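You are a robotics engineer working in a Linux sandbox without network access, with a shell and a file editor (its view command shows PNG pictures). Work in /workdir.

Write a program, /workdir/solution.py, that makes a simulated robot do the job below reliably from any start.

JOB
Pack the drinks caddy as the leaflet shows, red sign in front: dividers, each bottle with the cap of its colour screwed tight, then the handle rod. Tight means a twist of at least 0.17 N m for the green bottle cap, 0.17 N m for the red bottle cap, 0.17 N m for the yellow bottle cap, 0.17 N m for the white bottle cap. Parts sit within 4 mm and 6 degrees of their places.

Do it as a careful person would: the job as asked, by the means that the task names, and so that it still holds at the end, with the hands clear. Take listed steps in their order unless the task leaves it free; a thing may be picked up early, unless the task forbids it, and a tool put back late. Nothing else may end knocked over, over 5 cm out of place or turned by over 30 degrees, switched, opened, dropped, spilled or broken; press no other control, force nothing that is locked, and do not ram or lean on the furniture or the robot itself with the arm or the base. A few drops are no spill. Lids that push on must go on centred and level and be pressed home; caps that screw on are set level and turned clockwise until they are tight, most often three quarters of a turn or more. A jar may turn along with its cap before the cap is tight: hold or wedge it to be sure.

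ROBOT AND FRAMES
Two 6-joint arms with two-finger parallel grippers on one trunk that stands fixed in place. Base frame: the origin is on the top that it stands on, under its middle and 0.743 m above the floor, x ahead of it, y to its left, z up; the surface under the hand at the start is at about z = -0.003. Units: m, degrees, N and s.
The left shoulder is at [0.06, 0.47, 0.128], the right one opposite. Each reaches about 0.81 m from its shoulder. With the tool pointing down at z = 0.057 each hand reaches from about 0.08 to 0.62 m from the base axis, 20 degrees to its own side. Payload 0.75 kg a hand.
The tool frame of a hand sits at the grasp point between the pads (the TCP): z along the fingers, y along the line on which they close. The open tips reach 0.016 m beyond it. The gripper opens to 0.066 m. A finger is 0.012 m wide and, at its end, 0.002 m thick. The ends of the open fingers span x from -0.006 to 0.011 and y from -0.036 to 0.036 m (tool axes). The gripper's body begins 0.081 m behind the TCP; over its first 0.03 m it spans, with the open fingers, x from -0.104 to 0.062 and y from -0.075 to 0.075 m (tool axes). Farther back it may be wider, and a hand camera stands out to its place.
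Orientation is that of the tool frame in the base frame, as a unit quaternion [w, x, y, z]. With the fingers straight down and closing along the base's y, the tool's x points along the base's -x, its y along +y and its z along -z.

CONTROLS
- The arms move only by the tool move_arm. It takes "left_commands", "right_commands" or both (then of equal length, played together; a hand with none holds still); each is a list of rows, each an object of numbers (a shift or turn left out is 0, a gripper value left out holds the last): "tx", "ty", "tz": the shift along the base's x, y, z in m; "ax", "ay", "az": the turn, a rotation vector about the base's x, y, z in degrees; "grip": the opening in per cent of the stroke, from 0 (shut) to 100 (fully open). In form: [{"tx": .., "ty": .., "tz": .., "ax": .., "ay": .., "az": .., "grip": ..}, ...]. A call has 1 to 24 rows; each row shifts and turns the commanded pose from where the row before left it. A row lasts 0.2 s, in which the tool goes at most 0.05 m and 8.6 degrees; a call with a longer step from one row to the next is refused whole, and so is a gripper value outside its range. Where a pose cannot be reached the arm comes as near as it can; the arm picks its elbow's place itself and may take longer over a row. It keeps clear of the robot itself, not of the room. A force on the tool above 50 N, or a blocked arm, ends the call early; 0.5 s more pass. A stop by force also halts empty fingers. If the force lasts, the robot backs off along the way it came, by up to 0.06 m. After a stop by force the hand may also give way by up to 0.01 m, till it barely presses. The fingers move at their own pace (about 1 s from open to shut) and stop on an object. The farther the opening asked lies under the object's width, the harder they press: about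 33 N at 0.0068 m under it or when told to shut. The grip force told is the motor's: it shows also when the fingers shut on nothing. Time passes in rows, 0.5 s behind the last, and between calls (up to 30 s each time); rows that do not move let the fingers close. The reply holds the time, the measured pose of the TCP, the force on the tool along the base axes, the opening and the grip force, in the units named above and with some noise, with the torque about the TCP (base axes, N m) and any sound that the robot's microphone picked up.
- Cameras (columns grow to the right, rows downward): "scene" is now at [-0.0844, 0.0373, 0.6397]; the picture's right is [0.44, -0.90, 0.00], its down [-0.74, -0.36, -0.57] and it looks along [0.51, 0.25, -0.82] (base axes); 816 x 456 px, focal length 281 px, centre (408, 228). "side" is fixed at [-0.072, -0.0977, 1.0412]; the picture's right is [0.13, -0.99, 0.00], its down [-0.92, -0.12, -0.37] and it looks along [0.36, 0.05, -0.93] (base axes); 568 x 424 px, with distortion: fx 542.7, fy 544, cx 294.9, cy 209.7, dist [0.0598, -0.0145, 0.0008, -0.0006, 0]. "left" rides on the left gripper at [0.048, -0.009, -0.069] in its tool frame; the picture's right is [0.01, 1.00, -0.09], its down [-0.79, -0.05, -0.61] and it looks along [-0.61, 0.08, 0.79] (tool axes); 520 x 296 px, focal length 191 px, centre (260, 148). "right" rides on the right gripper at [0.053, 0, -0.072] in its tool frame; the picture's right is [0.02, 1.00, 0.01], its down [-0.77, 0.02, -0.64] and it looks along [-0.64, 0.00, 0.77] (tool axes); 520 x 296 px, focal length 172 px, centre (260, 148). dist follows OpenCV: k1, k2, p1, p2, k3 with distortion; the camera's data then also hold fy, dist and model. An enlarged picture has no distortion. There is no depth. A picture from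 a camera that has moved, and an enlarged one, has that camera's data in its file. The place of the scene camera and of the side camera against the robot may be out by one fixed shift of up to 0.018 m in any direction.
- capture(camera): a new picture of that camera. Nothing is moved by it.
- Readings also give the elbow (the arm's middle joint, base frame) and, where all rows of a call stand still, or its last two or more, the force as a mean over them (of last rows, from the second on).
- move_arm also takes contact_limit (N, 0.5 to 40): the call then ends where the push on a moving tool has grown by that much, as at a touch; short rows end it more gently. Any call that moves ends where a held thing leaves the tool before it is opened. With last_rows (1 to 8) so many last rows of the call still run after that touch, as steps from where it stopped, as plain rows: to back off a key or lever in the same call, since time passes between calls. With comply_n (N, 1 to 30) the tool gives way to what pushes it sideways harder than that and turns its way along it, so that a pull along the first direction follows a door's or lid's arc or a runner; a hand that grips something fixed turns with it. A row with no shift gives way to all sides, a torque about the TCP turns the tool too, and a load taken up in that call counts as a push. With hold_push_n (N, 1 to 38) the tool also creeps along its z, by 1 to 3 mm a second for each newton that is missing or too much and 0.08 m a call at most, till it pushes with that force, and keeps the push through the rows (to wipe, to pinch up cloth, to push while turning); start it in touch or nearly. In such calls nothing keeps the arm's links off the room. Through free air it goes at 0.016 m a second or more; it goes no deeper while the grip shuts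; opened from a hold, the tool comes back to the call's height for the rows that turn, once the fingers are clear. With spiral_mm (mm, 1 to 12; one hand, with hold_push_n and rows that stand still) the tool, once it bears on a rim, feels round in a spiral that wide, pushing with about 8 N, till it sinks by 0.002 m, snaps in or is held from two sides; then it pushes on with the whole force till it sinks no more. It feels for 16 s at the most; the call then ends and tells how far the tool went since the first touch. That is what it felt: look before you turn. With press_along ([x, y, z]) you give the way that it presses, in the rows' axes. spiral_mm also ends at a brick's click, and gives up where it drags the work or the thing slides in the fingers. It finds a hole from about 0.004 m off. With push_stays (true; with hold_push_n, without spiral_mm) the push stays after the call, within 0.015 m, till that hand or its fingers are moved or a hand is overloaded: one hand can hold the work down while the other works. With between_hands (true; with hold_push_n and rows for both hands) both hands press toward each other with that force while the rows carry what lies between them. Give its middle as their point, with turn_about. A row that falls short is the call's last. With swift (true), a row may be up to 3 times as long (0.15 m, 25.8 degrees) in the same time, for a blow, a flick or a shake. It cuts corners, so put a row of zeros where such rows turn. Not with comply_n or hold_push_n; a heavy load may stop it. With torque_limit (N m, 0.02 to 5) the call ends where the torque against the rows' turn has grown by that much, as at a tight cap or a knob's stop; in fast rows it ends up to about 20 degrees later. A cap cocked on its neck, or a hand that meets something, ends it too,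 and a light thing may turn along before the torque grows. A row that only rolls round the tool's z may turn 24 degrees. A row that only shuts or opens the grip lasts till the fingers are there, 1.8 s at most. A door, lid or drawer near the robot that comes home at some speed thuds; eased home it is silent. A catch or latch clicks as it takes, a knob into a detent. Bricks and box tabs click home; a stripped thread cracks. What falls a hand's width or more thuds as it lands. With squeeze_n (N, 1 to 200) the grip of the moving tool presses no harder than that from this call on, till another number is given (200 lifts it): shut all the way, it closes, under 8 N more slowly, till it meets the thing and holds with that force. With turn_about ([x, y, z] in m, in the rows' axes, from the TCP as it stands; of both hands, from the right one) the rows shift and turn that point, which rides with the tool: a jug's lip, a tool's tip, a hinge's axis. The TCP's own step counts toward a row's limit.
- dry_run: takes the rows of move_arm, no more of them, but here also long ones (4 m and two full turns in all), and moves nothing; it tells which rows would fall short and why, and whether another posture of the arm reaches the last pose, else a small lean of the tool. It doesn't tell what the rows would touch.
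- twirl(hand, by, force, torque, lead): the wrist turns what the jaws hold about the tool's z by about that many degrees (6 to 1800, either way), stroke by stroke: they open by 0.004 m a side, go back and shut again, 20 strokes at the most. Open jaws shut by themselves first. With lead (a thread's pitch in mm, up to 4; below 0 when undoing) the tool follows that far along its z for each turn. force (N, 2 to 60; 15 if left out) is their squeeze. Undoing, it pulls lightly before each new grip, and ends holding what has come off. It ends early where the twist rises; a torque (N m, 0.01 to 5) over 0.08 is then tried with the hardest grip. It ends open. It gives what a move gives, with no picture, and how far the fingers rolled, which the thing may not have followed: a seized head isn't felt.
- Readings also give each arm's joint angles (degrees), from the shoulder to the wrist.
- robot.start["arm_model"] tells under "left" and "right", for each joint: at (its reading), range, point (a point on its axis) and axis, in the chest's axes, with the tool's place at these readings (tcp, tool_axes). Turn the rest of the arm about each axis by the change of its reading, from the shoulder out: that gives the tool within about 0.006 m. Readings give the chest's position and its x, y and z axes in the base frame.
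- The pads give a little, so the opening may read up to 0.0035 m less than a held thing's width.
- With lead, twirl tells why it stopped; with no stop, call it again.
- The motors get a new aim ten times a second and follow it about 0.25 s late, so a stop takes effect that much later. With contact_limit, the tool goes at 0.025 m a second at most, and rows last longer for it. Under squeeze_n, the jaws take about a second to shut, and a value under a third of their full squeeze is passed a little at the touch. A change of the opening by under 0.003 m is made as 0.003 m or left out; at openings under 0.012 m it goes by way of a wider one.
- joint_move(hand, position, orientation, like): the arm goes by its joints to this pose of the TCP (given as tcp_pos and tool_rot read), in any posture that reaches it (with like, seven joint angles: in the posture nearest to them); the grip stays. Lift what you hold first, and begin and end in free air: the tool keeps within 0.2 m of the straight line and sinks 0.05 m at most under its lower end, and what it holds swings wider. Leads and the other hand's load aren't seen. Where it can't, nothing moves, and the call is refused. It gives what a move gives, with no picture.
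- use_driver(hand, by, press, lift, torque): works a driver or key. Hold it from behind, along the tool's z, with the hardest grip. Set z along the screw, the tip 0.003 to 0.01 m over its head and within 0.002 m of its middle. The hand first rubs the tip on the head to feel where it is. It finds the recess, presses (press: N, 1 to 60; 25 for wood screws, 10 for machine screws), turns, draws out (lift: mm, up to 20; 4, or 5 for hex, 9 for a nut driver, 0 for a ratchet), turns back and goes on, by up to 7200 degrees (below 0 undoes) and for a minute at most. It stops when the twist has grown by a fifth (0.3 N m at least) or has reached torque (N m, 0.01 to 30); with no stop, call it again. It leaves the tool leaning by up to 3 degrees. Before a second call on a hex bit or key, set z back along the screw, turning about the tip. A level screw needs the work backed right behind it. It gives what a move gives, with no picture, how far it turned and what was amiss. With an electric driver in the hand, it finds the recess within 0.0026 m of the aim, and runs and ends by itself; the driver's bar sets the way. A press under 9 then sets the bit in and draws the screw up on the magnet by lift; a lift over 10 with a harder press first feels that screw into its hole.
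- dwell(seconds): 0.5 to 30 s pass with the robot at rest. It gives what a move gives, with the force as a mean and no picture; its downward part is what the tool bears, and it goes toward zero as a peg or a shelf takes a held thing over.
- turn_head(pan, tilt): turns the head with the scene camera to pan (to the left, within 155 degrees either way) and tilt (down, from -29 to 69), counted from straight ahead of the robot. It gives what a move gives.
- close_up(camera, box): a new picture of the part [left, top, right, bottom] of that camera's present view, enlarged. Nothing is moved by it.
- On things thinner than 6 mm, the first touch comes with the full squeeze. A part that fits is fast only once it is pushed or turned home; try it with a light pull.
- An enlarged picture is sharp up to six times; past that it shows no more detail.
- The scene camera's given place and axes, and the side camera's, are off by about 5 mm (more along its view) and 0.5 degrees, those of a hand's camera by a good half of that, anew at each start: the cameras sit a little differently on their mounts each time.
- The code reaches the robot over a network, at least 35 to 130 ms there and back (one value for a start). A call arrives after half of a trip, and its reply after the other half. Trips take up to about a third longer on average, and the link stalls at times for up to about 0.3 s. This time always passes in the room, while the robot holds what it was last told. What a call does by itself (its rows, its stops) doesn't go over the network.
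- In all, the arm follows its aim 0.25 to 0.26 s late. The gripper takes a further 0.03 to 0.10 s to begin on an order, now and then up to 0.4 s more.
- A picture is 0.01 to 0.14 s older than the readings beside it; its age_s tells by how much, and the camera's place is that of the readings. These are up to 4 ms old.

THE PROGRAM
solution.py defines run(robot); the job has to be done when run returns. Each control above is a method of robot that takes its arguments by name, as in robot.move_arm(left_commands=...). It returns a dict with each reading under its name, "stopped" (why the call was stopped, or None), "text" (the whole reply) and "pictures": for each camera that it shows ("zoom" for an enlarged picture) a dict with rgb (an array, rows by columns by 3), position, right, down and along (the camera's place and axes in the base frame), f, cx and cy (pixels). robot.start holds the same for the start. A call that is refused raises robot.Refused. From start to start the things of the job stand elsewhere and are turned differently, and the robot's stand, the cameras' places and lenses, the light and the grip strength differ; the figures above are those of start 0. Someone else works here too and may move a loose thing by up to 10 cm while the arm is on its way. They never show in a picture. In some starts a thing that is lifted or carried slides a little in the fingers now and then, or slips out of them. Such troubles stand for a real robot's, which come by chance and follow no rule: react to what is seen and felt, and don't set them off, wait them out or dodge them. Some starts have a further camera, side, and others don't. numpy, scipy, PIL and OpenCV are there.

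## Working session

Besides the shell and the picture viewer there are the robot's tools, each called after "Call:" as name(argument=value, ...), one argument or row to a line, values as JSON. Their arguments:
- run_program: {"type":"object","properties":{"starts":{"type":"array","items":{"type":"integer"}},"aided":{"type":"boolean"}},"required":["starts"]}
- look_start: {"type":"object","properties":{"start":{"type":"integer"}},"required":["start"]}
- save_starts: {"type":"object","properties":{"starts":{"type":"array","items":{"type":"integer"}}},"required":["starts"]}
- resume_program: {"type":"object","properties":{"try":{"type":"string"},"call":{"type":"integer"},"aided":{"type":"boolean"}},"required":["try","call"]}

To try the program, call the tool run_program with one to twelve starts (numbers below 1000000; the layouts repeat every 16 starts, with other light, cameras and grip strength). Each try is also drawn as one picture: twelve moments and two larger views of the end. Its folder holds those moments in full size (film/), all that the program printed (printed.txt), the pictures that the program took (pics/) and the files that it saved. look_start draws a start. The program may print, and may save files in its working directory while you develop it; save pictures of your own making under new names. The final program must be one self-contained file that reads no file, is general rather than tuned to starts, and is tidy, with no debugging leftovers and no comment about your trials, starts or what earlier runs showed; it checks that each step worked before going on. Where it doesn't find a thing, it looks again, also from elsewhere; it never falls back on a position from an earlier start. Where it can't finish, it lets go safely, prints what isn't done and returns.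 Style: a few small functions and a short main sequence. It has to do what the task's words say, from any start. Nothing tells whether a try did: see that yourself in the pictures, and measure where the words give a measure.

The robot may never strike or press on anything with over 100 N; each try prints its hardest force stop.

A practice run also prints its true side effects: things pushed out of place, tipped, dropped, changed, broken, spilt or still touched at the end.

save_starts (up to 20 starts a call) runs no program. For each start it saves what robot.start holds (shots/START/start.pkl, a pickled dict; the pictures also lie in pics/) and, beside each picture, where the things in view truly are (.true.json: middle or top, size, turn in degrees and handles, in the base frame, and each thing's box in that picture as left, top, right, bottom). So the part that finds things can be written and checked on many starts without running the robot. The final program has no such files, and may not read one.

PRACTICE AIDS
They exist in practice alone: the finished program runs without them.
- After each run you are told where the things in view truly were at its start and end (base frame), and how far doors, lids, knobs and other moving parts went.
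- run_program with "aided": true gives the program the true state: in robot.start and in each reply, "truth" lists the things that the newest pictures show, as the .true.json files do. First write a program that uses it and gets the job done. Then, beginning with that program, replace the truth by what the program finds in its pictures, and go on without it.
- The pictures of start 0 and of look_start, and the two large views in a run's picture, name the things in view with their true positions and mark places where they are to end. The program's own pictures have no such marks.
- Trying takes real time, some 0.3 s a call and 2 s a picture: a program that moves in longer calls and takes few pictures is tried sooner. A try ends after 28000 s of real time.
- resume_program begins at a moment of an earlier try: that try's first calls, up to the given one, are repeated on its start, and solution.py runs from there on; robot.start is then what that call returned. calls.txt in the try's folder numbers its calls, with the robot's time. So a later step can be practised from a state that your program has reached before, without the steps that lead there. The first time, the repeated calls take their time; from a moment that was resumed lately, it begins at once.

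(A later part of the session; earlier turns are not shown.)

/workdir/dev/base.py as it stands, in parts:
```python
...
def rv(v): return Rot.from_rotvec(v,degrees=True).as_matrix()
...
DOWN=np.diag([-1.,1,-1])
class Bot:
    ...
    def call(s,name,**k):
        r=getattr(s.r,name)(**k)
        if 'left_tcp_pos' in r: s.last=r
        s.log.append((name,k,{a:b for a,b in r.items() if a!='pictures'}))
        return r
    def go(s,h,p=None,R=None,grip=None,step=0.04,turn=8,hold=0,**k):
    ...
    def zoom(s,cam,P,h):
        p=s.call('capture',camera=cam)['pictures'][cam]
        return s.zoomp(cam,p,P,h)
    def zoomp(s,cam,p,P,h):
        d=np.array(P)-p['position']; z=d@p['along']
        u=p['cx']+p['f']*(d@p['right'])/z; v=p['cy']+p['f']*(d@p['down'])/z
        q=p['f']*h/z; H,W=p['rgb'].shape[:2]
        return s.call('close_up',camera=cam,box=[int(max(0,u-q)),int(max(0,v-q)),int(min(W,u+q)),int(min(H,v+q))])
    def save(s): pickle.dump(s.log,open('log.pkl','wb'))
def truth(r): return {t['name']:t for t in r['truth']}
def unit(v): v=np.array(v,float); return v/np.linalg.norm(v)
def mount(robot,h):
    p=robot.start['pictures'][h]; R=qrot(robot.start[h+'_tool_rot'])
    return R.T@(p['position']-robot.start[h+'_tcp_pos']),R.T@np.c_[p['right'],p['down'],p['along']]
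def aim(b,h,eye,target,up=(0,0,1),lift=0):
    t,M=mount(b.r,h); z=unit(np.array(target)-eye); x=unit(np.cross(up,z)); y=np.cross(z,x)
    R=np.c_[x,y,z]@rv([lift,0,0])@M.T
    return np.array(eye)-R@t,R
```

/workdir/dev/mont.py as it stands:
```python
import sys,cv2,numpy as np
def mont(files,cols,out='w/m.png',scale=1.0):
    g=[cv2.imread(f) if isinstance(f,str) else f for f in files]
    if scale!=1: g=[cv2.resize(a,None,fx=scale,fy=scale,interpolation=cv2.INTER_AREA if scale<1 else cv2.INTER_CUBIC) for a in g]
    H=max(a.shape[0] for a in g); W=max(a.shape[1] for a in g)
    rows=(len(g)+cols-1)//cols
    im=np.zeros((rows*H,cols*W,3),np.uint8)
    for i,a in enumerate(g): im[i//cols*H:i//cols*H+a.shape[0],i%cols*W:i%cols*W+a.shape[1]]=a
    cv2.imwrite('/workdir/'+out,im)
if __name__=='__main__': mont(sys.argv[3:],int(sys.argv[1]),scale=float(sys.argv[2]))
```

View /workdir/w/m.png

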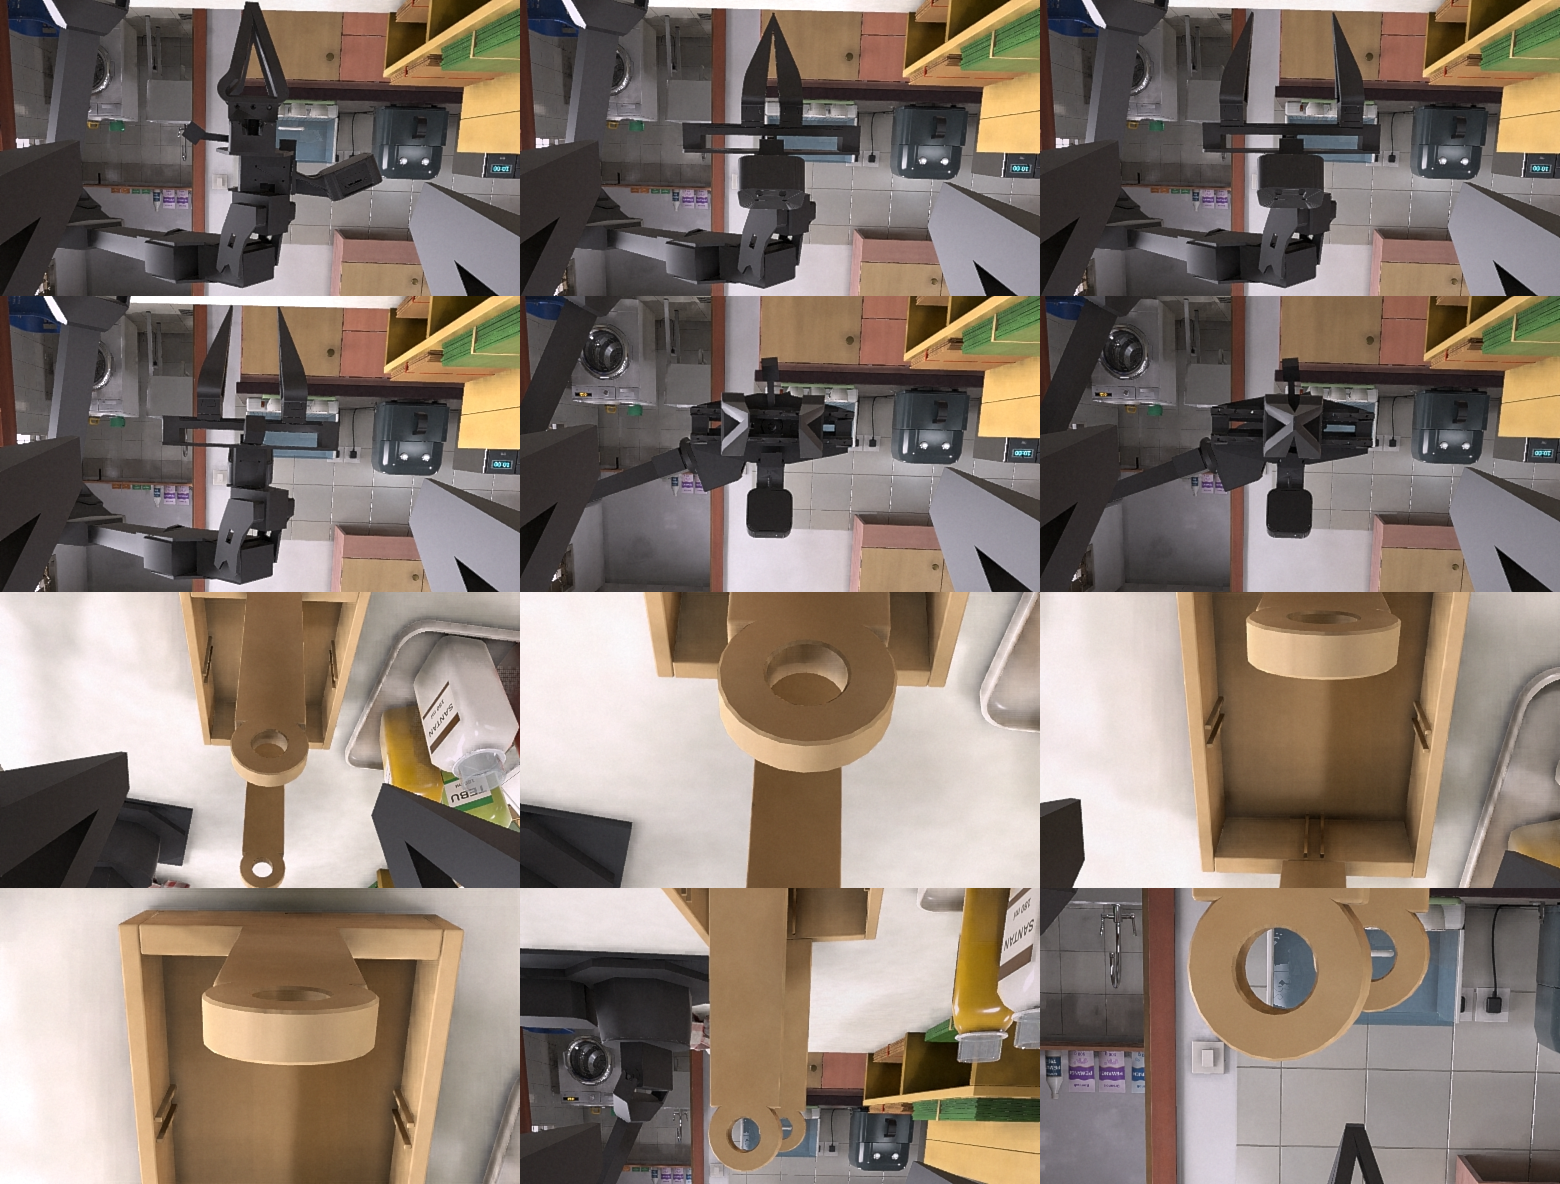

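```bash
cd /workdir; python3 - <<'E'
import cv2,json,numpy as np
out=[]
for n,tip in (('007',(251,3)),('013',(253,13)),('023',(255,11)),('028',(251,130))):
    im=cv2.imread(f'runs/005_start1/pics/{n}_zoom.png'); j=json.load(open(f'runs/005_start1/pics/{n}_zoom.json'))
    im=(255*(im/255.)**0.55).astype(np.uint8)
    k=0.45/j['f']*1000 if n!='028' else 0.49/j['f']*1000
    S=3/1.0*k  # 3 px per mm
    y0=-30 if n!='028' else -100
    M=np.array([[S,0,360-tip[0]*S],[0,S,(16-y0-32*(n!='028')-16*(n=='028'))*3-tip[1]*S]])
    o=cv2.warpAffine(im,M,(720,660),flags=cv2.INTER_CUBIC)
    for x in range(-120,121,20):
        cv2.line(o,(360+3*x,0),(360+3*x,660),(0,255,255),1); cv2.putText(o,str(x),(362+3*x,12),0,0.4,(0,0,255),1)
    for y in range(-100,200,20):
        cv2.line(o,(0,(y-y0)*3),(720,(y-y0)*3),(0,255,255),1); cv2.putText(o,str(y),(2,(y-y0)*3-2),0,0.4,(0,0,255),1)
    out.append(o); print(k,j['position'])
cv2.imwrite('w/m.png',np.vstack([np.hstack(out[:2]),np.hstack(out[2:])]))
E
```

```text
0.892325996430696 [0.2488, 0.1524, 0.311]
0.892325996430696 [0.2487, 0.1524, 0.311]
0.892325996430696 [0.2488, 0.1523, 0.311]
0.9632396304305092 [0.2488, 0.1524, 0.311]
```

View /workdir/w/m.png

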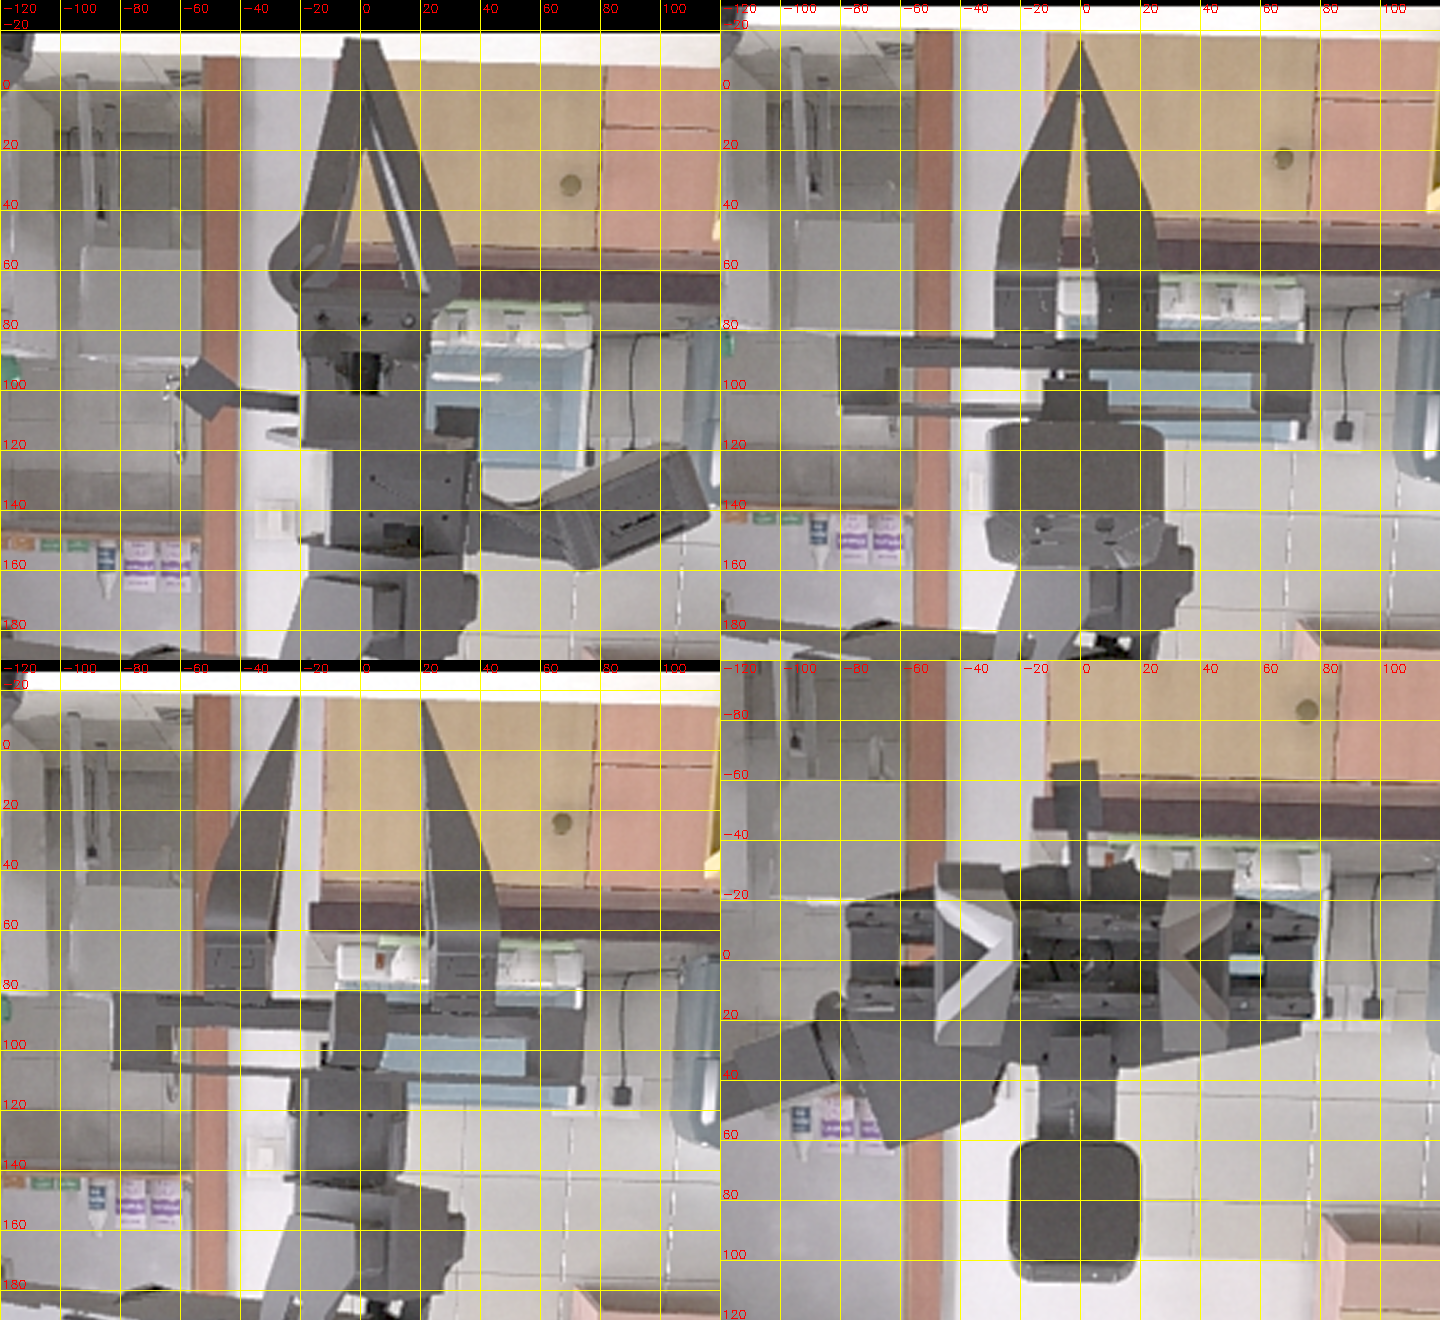

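```bash
cd /workdir; cat > dev/vis.py <<'E'
import numpy as np, cv2
from scipy.spatial import ConvexHull
from scipy.spatial.transform import Rotation
MM=0.001
def rot(*v): return Rotation.from_rotvec(np.ravel(v).astype(float),degrees=True).as_matrix()
def rotvec(R): return Rotation.from_matrix(R[:3,:3]).as_rotvec(degrees=True)
def pose(p=(0,0,0),R=np.eye(3)):
    T=np.eye(4); T[:3,:3]=R; T[:3,3]=p; return T
inv=np.linalg.inv
def apply(T,P): return np.asarray(P)@T[:3,:3].T+T[:3,3]
def box(x,y,z): return np.array([(a,b,c) for a in x for b in y for c in z],float)
def disc(r,n=32):
    a=np.arange(n)*2*np.pi/n; return r*np.c_[np.cos(a),np.sin(a)]
def prism(outline,axis,levels): return np.vstack([np.insert(np.array(outline,float),axis,l,axis=1) for l in levels])
class Shape:
    def __init__(s,solids,holes=(),spacing=2.0):
        s.planes=[]; rows=[]
        for k,pts in enumerate(list(solids)+list(holes)):
            hull=ConvexHull(pts); eq=hull.equations
            if k<len(solids): s.planes.append(np.unique(eq.round(5),axis=0))
            for i,nb in enumerate(hull.neighbors):
                for j in nb[nb>i]:
                    if eq[i,:3]@eq[j,:3]>0.9999: continue
                    a,b=pts[np.intersect1d(hull.simplices[i],hull.simplices[j])]
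                    L=np.linalg.norm(b-a); n=int(np.ceil(L/spacing))
                    P=a+np.outer((np.arange(n)+.5)/n,b-a)
                    rows.append(np.c_[P,np.tile(np.r_[(b-a)/L,eq[i,:3],eq[j,:3],L/n,k],(n,1))])
        r=np.vstack(rows); keep=np.ones(len(r),bool)
        for k,pl in enumerate(s.planes):
            keep&=((r[:,:3]@pl[:,:3].T+pl[:,3]).max(1)>0.05)|(r[:,13]==k)|(r[:,13]>=len(solids))
        hole=r[:,13]>=len(solids)
        sharp=(r[:,6:9]*r[:,9:12]).sum(1)<0.8
        keep&=~hole|sharp
        r=r[keep]; s.sharp=sharp[keep]; s.hole=hole[keep]
        s.P,s.T,s.N1,s.N2,s.len,s.part=r[:,:3],r[:,3:6],r[:,6:9],r[:,9:12],r[:,12],r[:,13]
    def outline(s,eye):
        d=eye-s.P; f1=(d*s.N1).sum(1)>0; f2=(d*s.N2).sum(1)>0
        return np.flatnonzero((f1!=f2)|(f1&s.sharp))
    def hides(s,eye,P):
        d=P-eye; L=np.linalg.norm(d,axis=1); out=np.zeros(len(P),bool)
        for pl in s.planes:
            h=pl[:,:3]@eye+pl[:,3]+0.15; v=d@pl[:,:3].T
            with np.errstate(divide='ignore',invalid='ignore'): t=-h/v
            near=np.where(v<0,t,0).max(1); far=np.where(v>=0,t,1).min(1)
            out|=np.maximum(near,0)<np.minimum(far,1-0.5/L)
        return out
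class Body:
    def __init__(s,shape,T,scale=1.,name=''): s.shape,s.T,s.scale,s.name=shape,T,scale,name
    def local(s,X): return apply(inv(s.T),X)/(s.scale*MM)
    def world(s,P): return apply(s.T,np.asarray(P)*s.scale*MM)
class View:
    def __init__(s,pic):
        U,_,Vt=np.linalg.svd(np.c_[pic['right'],pic['down'],pic['along']])
        s.T=pose(pic['position'],U@Vt); s.given=s.T.copy()
        s.f=pic['f']; s.c=np.array([pic['cx'],pic['cy']])-0.5; s.rgb=pic['rgb']
        s.img=np.log(cv2.GaussianBlur(s.rgb.astype(np.float32),(0,0),0.7)+25)
    def project(s,X):
        x=apply(inv(s.T),X); return s.c+s.f*x[...,:2]/np.maximum(x[...,2:],1e-3),x[...,2]
def visible(view,body,others,margin=3):
    eye=view.T[:3,3]; i=body.shape.outline(body.local(eye))
    X=body.world(body.shape.P[i]); uv,z=view.project(X); H,W=view.rgb.shape[:2]
    ok=(z>0.02)&(uv>margin).all(1)&(uv<(W-1-margin,H-1-margin)).all(1)
    i,X=i[ok],X[ok]
    for o in {id(b):b for b in [body,*others]}.values():
        ok=~o.shape.hides(o.local(eye),o.local(X)); i,X=i[ok],X[ok]
    return i
def edges(view,body,i,reach):
    """image position, normal and edge strength profile of the samples"""
    X=body.world(body.shape.P[i]); uv,z=view.project(X)
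    t=view.project(body.world(body.shape.P[i]+0.01*body.shape.T[i]))[0]-uv
    l=np.linalg.norm(t,axis=1)+1e-9; t/=l[:,None]; n=np.c_[-t[:,1],t[:,0]]
    px=l*100*body.shape.len[i]
    off=np.arange(-reach-1,reach+2.); prof=0
    for a in (-0.35,0,0.35):
        g=(uv+a*np.clip(px,3,8)[:,None]*t)[:,None]+off[:,None]*n[:,None]
        prof=prof+cv2.remap(view.img,g.astype(np.float32),None,cv2.INTER_LINEAR,borderMode=cv2.BORDER_REPLICATE)/3
    G=np.linalg.norm(prof[:,2:]-prof[:,:-2],axis=2)
    return X,uv,z,n,G,np.minimum(px,6)/6
def nearest_edge(G,sigma):
    reach=G.shape[1]//2; a,b,c=G[:,:-2],G[:,1:-1],G[:,2:]
    peak=(b>a)&(b>=c); off=np.arange(-reach+1,reach)+0.5*(c-a)/np.maximum(2*b-a-c,1e-6)
    w=np.where(peak,b**2/(b**2+0.12**2)*(0.5+0.5*b/(G.max(1,keepdims=True)+1e-6)),0)*np.exp(-0.5*np.minimum((off/sigma)**2,50))
    k=w.argmax(1); r=np.arange(len(G))
    return np.where(peak[r,k],off[r,k],0),w[r,k]
def fit(views,bodies,free,others=(),sigmas=(8,5,3,2,1.3,1),scale_sd=0,reps=2):
    """free: {view or body: (6 sd in mm, degrees)}"""
    things=list(free); T0=[t.T.copy() for t in things]; s0=bodies[0].scale
    sd=np.r_[np.concatenate([np.array(free[t],float)*([MM]*3+[np.pi/180]*3) for t in things]),scale_sd]+1e-9
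    for sigma in sigmas:
        vis={(v,b):visible(v,b,[*bodies,*others]) for v in views for b in bodies}
        for rep in range(reps):
            x=np.r_[np.concatenate([np.r_[t.T[:3,3]-T[:3,3],np.radians(rotvec(t.T@inv(T)))] for t,T in zip(things,T0)]),bodies[0].scale/s0-1]
            A=np.diag(sd**-2); y=-x*sd**-2; score={}
            for (v,b),i in vis.items():
                if len(i)==0: continue
                X,uv,z,n,G,L=edges(v,b,i,int(2.5*sigma+2)); r,w=nearest_edge(G,sigma)
                score[v,b]=((w*L).sum(),L.sum())
                g=(np.c_[n,-((uv-v.c)*n).sum(1)/v.f]*(v.f/z)[:,None])@v.T[:3,:3].T
                J=np.zeros((len(i),len(sd)))
                for t,sign in ((b,1),(v,-1)):
                    if t in free:
                        k=6*things.index(t); J[:,k:k+6]=sign*np.c_[g,np.cross(X-t.T[:3,3],g)]
                J[:,-1]=(g*(X-b.T[:3,3])).sum(1)
                w=w*L/(4*sigma**2)
                A+=J.T@(J*w[:,None]); y+=J.T@(w*r)
            d=sd*np.linalg.solve(A*np.outer(sd,sd),y*sd)
            for k,t in enumerate(things):
                t.T=pose(t.T[:3,3]+d[6*k:6*k+3],rot(np.degrees(d[6*k+3:6*k+6]))@t.T[:3,:3])
            for b in bodies: b.scale*=1+d[-1]
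    return score
E
cat > dev/dbg.py <<'E'
import json,pickle,glob,sys,os
from vis import *
from mont import mont
np.set_printoptions(precision=2,suppress=True,linewidth=170)
def load(path):
    path=path[:-4] if path.endswith('.png') else path
    j=json.load(open(path+'.json')); j['rgb']=cv2.imread(path+'.png')[:,:,::-1].copy(); return View(j)
def draw(v,bodies,others=(),k=1.5,gamma=1):
    im=cv2.resize(v.rgb[:,:,::-1].copy(),None,fx=k,fy=k,interpolation=cv2.INTER_CUBIC)
    if gamma!=1: im=(255*(im/255.)**gamma).astype(np.uint8)
    for n,b in enumerate(bodies):
        i=visible(v,b,[*bodies,*others]); uv=v.project(b.world(b.shape.P[i]))[0]
        for p in uv: cv2.circle(im,tuple(np.int32(((p+0.5)*k-0.5)*16)),12,[(255,0,0),(0,255,0),(255,0,255),(255,255,0)][n%4],-1,cv2.LINE_AA,4)
    return im
E
cat > dev/models.py <<'E'
from vis import *
CP=dict(L=69.5,W=57.5,hw=45,te=9,ts=7,fl=5,pw=16,pt=164,R=17,zc=178,r=8,rg=3.2,rw=2,rd=2.5,rh=38,tp=9)
def caddy(**k):
    p=type('P',(),{**CP,**k}); S=[box((-p.L+p.te,p.L-p.te),(-p.W+p.ts,p.W-p.ts),(0,p.fl))]; Hs=[]
    for e in (-1,1):
        X=(e*(p.L-p.te),e*p.L); XP=(e*(p.L-p.te),e*(p.L-p.te+p.tp))
        S+=[box((-p.L,p.L),(e*(p.W-p.ts),e*p.W),(0,p.hw)),box(X,(-p.W,p.W),(0,p.hw)),box(XP,(-p.pw,p.pw),(p.hw,p.pt)),prism(disc(p.R)+(0,p.zc),0,XP)]
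        Hs+=[prism(disc(p.r,24)+(0,p.zc),0,XP)]
        for g in (-1,1):
            S+=[box((e*(p.L-p.te-p.rd),e*(p.L-p.te)),(g*p.rg,g*(p.rg+p.rw)),(p.fl,p.rh)),box((g*p.rg,g*(p.rg+p.rw)),(e*(p.W-p.ts-p.rd),e*(p.W-p.ts)),(p.fl,p.rh))]
    return Shape(S,Hs)
E
cat > dev/t1.py <<'E'
from dbg import *
from models import *
import time
c=Body(caddy(),pose((0.206,-0.065,-0.005),rot(0,0,-76)),0.2085/0.195)
V=[load('../runs/002_start1/pics/004_zoom'),load('../runs/002_start1/pics/008_zoom')]+[load(f'../runs/005_start1/pics/{n}') for n in ('036_left','040_left','045_left')]
ims=[]
for v in V:
    t=time.time()
    sc=fit([v],[c],{v:[8,8,8,4,4,4]},sigmas=(20,14,10,8,5,3,2,1.3,1))
    print(list(sc.values()),(v.T-v.given)[:3,3]*1000,rotvec(v.T@inv(v.given)),time.time()-t)
    ims.append(draw(v,[c],k=1 if v.rgb.shape[1]>600 else 1.55))
mont(ims,2)
E
cd dev; python3 t1.py
```

```text
[(np.float64(278.16491242287816), np.float64(488.09552529130985))] [ 9.62 -6.03  3.01] [ 0.03  1.6  -0.2 ] 0.16895747184753418
[(np.float64(274.06983152257953), np.float64(419.4970818165291))] [ 9.6  -5.47  1.  ] [-0.05  1.54 -0.16] 0.12599658966064453
[(np.float64(109.94031018011353), np.float64(195.2695468064918))] [-2.73  2.   10.29] [-1.12  2.06  0.89] 0.14800524711608887
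[(np.float64(116.8798966045411), np.float64(209.61517244685575))] [-2.93 -0.94  4.23] [-1.86  0.51  0.42] 0.1471414566040039
[(np.float64(74.71800297337992), np.float64(137.36533916048592))] [-2.3   4.12  7.92] [-0.1   0.75  1.59] 0.08829569816589355
```

View /workdir/w/m.png

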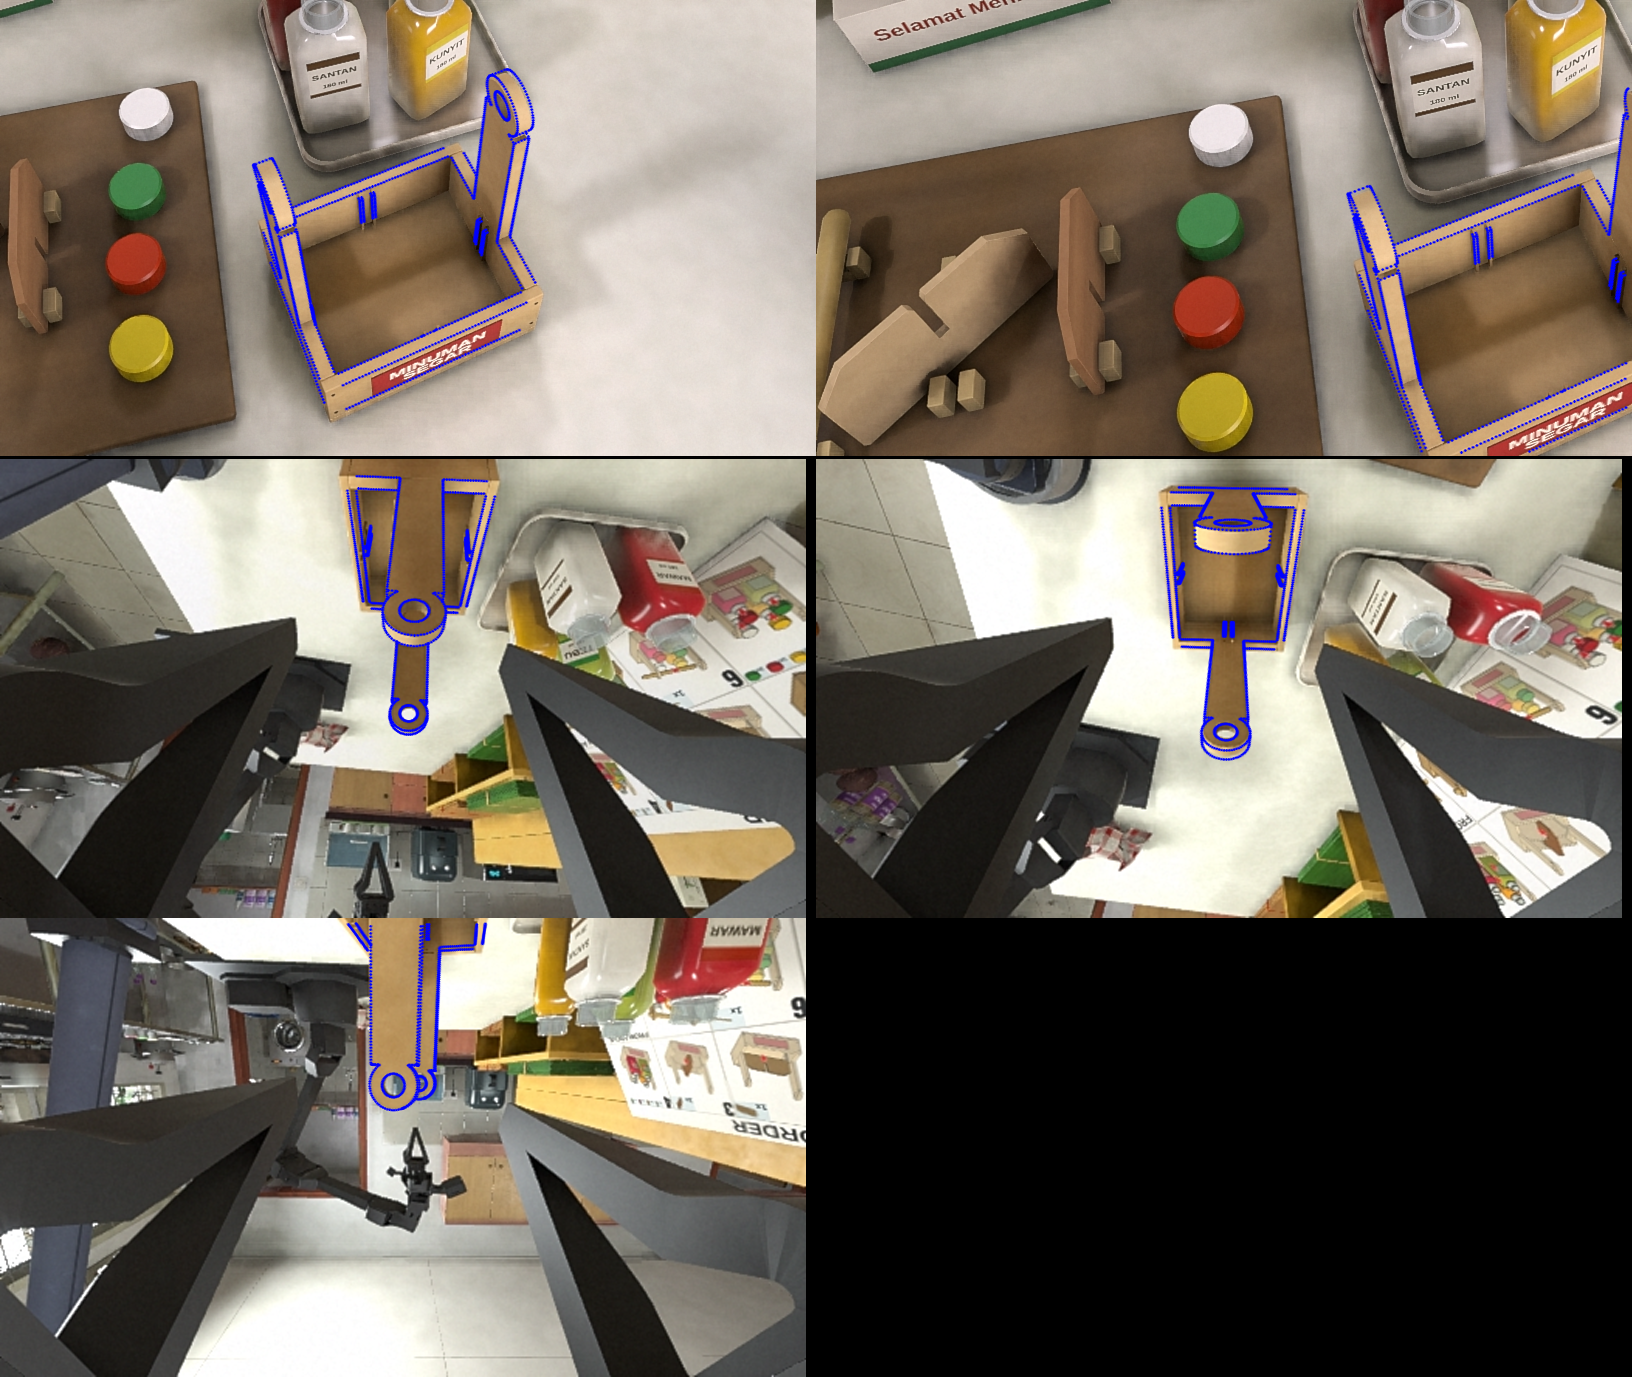

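```bash
cd /workdir; cat >> dev/base.py <<'E'
def joints(h,p,R):
    sg=1 if h=='left' else -1
    w=np.array(p)-0.2*R[:,2]-[0.06,0.47*sg,0.128]; d=np.linalg.norm(w); az=np.arctan2(w[1],w[0])
    if d>0.604: return None
    el=np.arctan2(w[2],np.hypot(*w[:2]))+np.arccos((0.306**2+d*d-0.09)/(2*0.306*d))
    e=0.306*np.array([np.cos(el)*np.cos(az),np.cos(el)*np.sin(az),np.sin(el)]); f=unit(w-e)
    side=np.array([-np.sin(az),np.cos(az),0]); dn=np.cross(side,f); z=R[:,2]
    q2=90-np.degrees(el)-11.3; q3=90-q2-np.degrees(np.arcsin(f[2]))
    ax=unit(np.cross(f,z)); x0=np.cross(ax,z)
    return np.array([-sg*np.degrees(az),q2,q3,np.degrees(np.arctan2(z@side,z@dn)),np.degrees(np.arccos(f@z)),-sg*np.degrees(np.arctan2(np.cross(x0,R[:,0])@z,x0@R[:,0]))])
def ok(h,p,R):
    q=joints(h,p,R)
    return q is not None and -100<q[1]<68 and 8<q[2]<170 and abs(q[3])<150 and 10<q[4]<122 and abs(q[5])<165
E
cat > dev/e1.py <<'E'
def shoot(b,h,eye,tg,zooms,up=(0,0,1),lift=-15):
    p,R=aim(b,h,eye,tg,up=up,lift=lift)
    if not ok(h,p,R): print('skip',h,eye,joints(h,p,R)); return
    b.go(h,p,R); print(h,joints(h,p,R).round(),b.last[h+'_joint angles'])
    pic=b.call('capture',camera=h)['pictures'][h]
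    for P,s in zooms: b.zoomp(h,pic,P,s)
def run(robot):
    b=Bot(robot); T=truth(robot.start); C=lambda n:np.array(T[n]['centre'])
    for h in ('left','right'): print(mount(robot,h))
    b.go('left',[0.25,0.35,0.27],DOWN); b.go('right',[0.25,-0.35,0.27],DOWN)
    c=C('drinks caddy'); c[2]=T['drinks caddy']['foot_top_z'][0]; Rc=rv([0,0,T['drinks caddy']['yaw']])
    b.zoom('scene',c+[0,0,0.08],0.1)
    W=lambda *v:c+Rc@v
    h='right'
    for eye in ([0.2,-0.08,0.28],[0.22,-0.12,0.16],[0.1,-0.17,0.22],[0.03,-0.12,0.3],[0.25,0.06,0.2]):
        shoot(b,h,W(*eye),W(0,0,0.07),[(W(0,0,0.1),0.11),(W(0,0,0.03),0.05),(W(-0.06,0,0.035),0.025),(W(0,0.05,0.035),0.025)])
    t=C('bottle tray')
    for eye in ([-0.05,-0.22,0.2],[-0.02,-0.24,0.15],[-0.1,-0.1,0.3]):
        shoot(b,h,t+eye,t+[0,0,0.08],[(t+[0,0,0.07],0.09),(C('cane juice bottle'),0.07),(C('cane juice bottle')+[0,0,0.05],0.025)])
    for yaw in (-60,-30,0,30,60,30,0):
        b.go(h,[0.22,-0.13,0.25],rv([0,0,yaw+30])@DOWN); b.call('capture',camera=h)
    b.go(h,[0.25,-0.35,0.27],DOWN)
    h='left'
    for n,eyes in (('long pale divider',([0,0.17,0.17],[-0.12,0.1,0.17])),('short dark divider',([-0.15,0.08,0.17],[-0.15,-0.02,0.2])),('handle rod',([0,0.08,0.17],)),('red bottle cap',([-0.1,0.05,0.14],))):
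        for e in eyes:
            shoot(b,h,C(n)+e,C(n),[(C(n),0.05 if 'cap' not in n else 0.025),(C(n)+[0,0,0.01],0.025)])
    b.go(h,[0.2,0.2,0.27],DOWN)
    for yaw in (-60,-30,0,30,-30):
        b.go(h,[0.2,0.07,0.25],rv([0,0,yaw-30])@DOWN); b.call('capture',camera=h)
    b.save()
E
cat dev/base.py dev/e1.py > solution.py
```

```text
(no output)
```

Call:
run_program(
  starts=[9],
  aided=true,
)

```text
start 9: the program ran to its end; ended at 65 s after 99 calls; force stops 0; side effects: none; picture: runs/006_start9/film.png
truly, at the start (base frame, m): drinks caddy middle [0.261, -0.075, 0.089], turned -69.0 degrees; long pale divider middle [0.268, 0.274, 0.034], turned -172.0 degrees; short dark divider middle [0.287, 0.207, 0.034], turned 57.0 degrees; cane juice bottle middle [0.402, -0.073, 0.058], turned 122.0 degrees; rose drink bottle middle [0.456, 0.002, 0.058], turned 123.0 degrees; turmeric drink bottle middle [0.475, -0.059, 0.058], turned 17.0 degrees; coconut milk bottle middle [0.373, 0.007, 0.058], turned -154.0 degrees; handle rod middle [0.258, 0.343, 0.019], turned -172.0 degrees; green bottle cap middle [0.363, 0.131, 0.01], turned 151.0 degrees; red bottle cap middle [0.216, 0.107, 0.01], turned -2.0 degrees; yellow bottle cap middle [0.315, 0.128, 0.01], turned -70.0 degrees; white bottle cap middle [0.261, 0.132, 0.01], turned 160.0 degrees; divider board middle [0.273, 0.239, 0.004], turned 8.0 degrees; bottle tray middle [0.419, -0.032, -0.002], turned -75.0 degrees; packed snack box middle [0.614, 0.277, 0.216], turned -97.0 degrees; packed snack box middle [0.624, 0.274, 0.163], turned -100.0 degrees
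truly, at the end (base frame, m): drinks caddy middle [0.261, -0.075, 0.089], turned -69.0 degrees; long pale divider middle [0.268, 0.274, 0.034], turned -172.0 degrees; short dark divider middle [0.287, 0.207, 0.034], turned 57.0 degrees; cane juice bottle middle [0.402, -0.073, 0.058], turned 122.0 degrees; rose drink bottle middle [0.456, 0.002, 0.058], turned 123.0 degrees; turmeric drink bottle middle [0.475, -0.059, 0.058], turned 17.0 degrees; coconut milk bottle middle [0.373, 0.007, 0.058], turned -154.0 degrees; handle rod middle [0.258, 0.343, 0.019], turned -172.0 degrees; green bottle cap middle [0.363, 0.131, 0.01], turned 151.0 degrees; red bottle cap middle [0.216, 0.107, 0.01], turned -2.0 degrees; yellow bottle cap middle [0.315, 0.128, 0.01], turned -70.0 degrees; white bottle cap middle [0.261, 0.132, 0.01], turned 160.0 degrees; divider board middle [0.273, 0.239, 0.004], turned 8.0 degrees; bottle tray middle [0.419, -0.032, -0.002], turned -75.0 degrees; red checked towel middle [0.164, -0.687, 0.014], its own corners [[0.254, -0.624, 0.001], [0.195, -0.709, -0.008], [0.082, -0.785, -0.008], [0.192, -0.631, 0.011]], 20% lying open
(array([ 0.0486, -0.0013, -0.0755]), array([[ 0.0896, -0.7997, -0.5938],
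       [ 0.9945,  0.0383,  0.0984],
       [-0.0559, -0.5993,  0.7986]]))
(array([ 0.0466, -0.0037, -0.0709]), array([[-0.0115, -0.8374, -0.5465],
       [ 0.9996, -0.0238,  0.0155],
       [-0.026 , -0.546 ,  0.8374]]))
right [ 40. -21. 115.  21.  67. -54.] [39.6, -20.4, 0.0, 114.1, 22.0, 68.6, -54.9]
right [  26.  -28.  149.   66.   45. -100.] [25.9, -27.5, 0.0, 147.9, 64.7, 46.6, -99.7]
right [ 77. -23. 130. -22.  45.  37.] [76.2, -24.2, 0.0, 130.2, -20.8, 44.1, 35.2]
right [72.  0. 90. -7. 82. 37.] [71.5, -0.1, 0.0, 90.7, -7.1, 82.1, 36.0]
right [  19.   10.   99.   44.   86. -115.] [19.3, 10.7, 0.0, 98.5, 43.6, 86.8, -113.8]
right [ 30.  -1. 112.  45.  45. -73.] [29.2, 0.1, 0.0, 111.1, 45.0, 46.6, -73.5]
right [  20.    6.  116.   69.   52. -109.] [20.0, 6.3, 0.0, 115.0, 68.0, 52.9, -107.2]
right [53. 16. 67. -4. 82.  8.] [52.9, 16.2, 0.0, 67.4, -2.4, 82.3, 6.9]
left [  6. -25. 132. -24.  75. -97.] [5.4, -25.1, 0.0, 130.4, 24.2, 78.4, -96.4]
left [ 46. -44. 143.  -1.  60.  -0.] [43.9, -44.4, 0.0, 141.7, 3.5, 62.0, -2.9]
left [ 67. -30. 135.  14.  55.  39.] [66.7, -31.1, 0.0, 135.7, -13.2, 55.9, 38.3]
left [ 72. -11. 114.  15.  72.  78.] [72.2, -12.5, 0.0, 115.0, -15.5, 71.8, 77.9]
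left [ 24. -22. 134.  -5.  70. -73.] [22.8, -22.6, 0.0, 132.5, 5.7, 72.2, -74.2]
left [ 78.  -0. 119.  15.  49.  54.] [77.8, -1.6, 0.0, 120.3, -13.8, 48.9, 53.2]
```

```bash
cd /workdir; ls runs/006_start9/pics | grep png | sed 's/.png//' | tr '\n' ' '; P=runs/006_start9/pics; python3 dev/mont.py 3 1 $(ls $P/*zoom.png | sed -n '2,5p;10,13p;17p;23,24p;27p')
```

```text
000_left 000_right 000_scene 000_side 003_scene 004_zoom 006_right 007_zoom 008_zoom 009_zoom 010_zoom 013_right 014_zoom 015_zoom 016_zoom 017_zoom 019_right 020_zoom 021_zoom 022_zoom 023_zoom 025_right 026_zoom 027_zoom 028_zoom 029_zoom 032_right 033_zoom 034_zoom 035_zoom 036_zoom 038_right 039_zoom 040_zoom 041_zoom 043_right 044_zoom 045_zoom 046_zoom 049_right 050_zoom 051_zoom 052_zoom 054_right 056_right 059_right 061_right 063_right 065_right 068_right 072_left 073_zoom 074_zoom 076_left 077_zoom 078_zoom 080_left 081_zoom 082_zoom 085_left 086_zoom 087_zoom 089_left 090_zoom 091_zoom 094_left 095_zoom 096_zoom 099_left 102_left 104_left 106_left 109_left 
```

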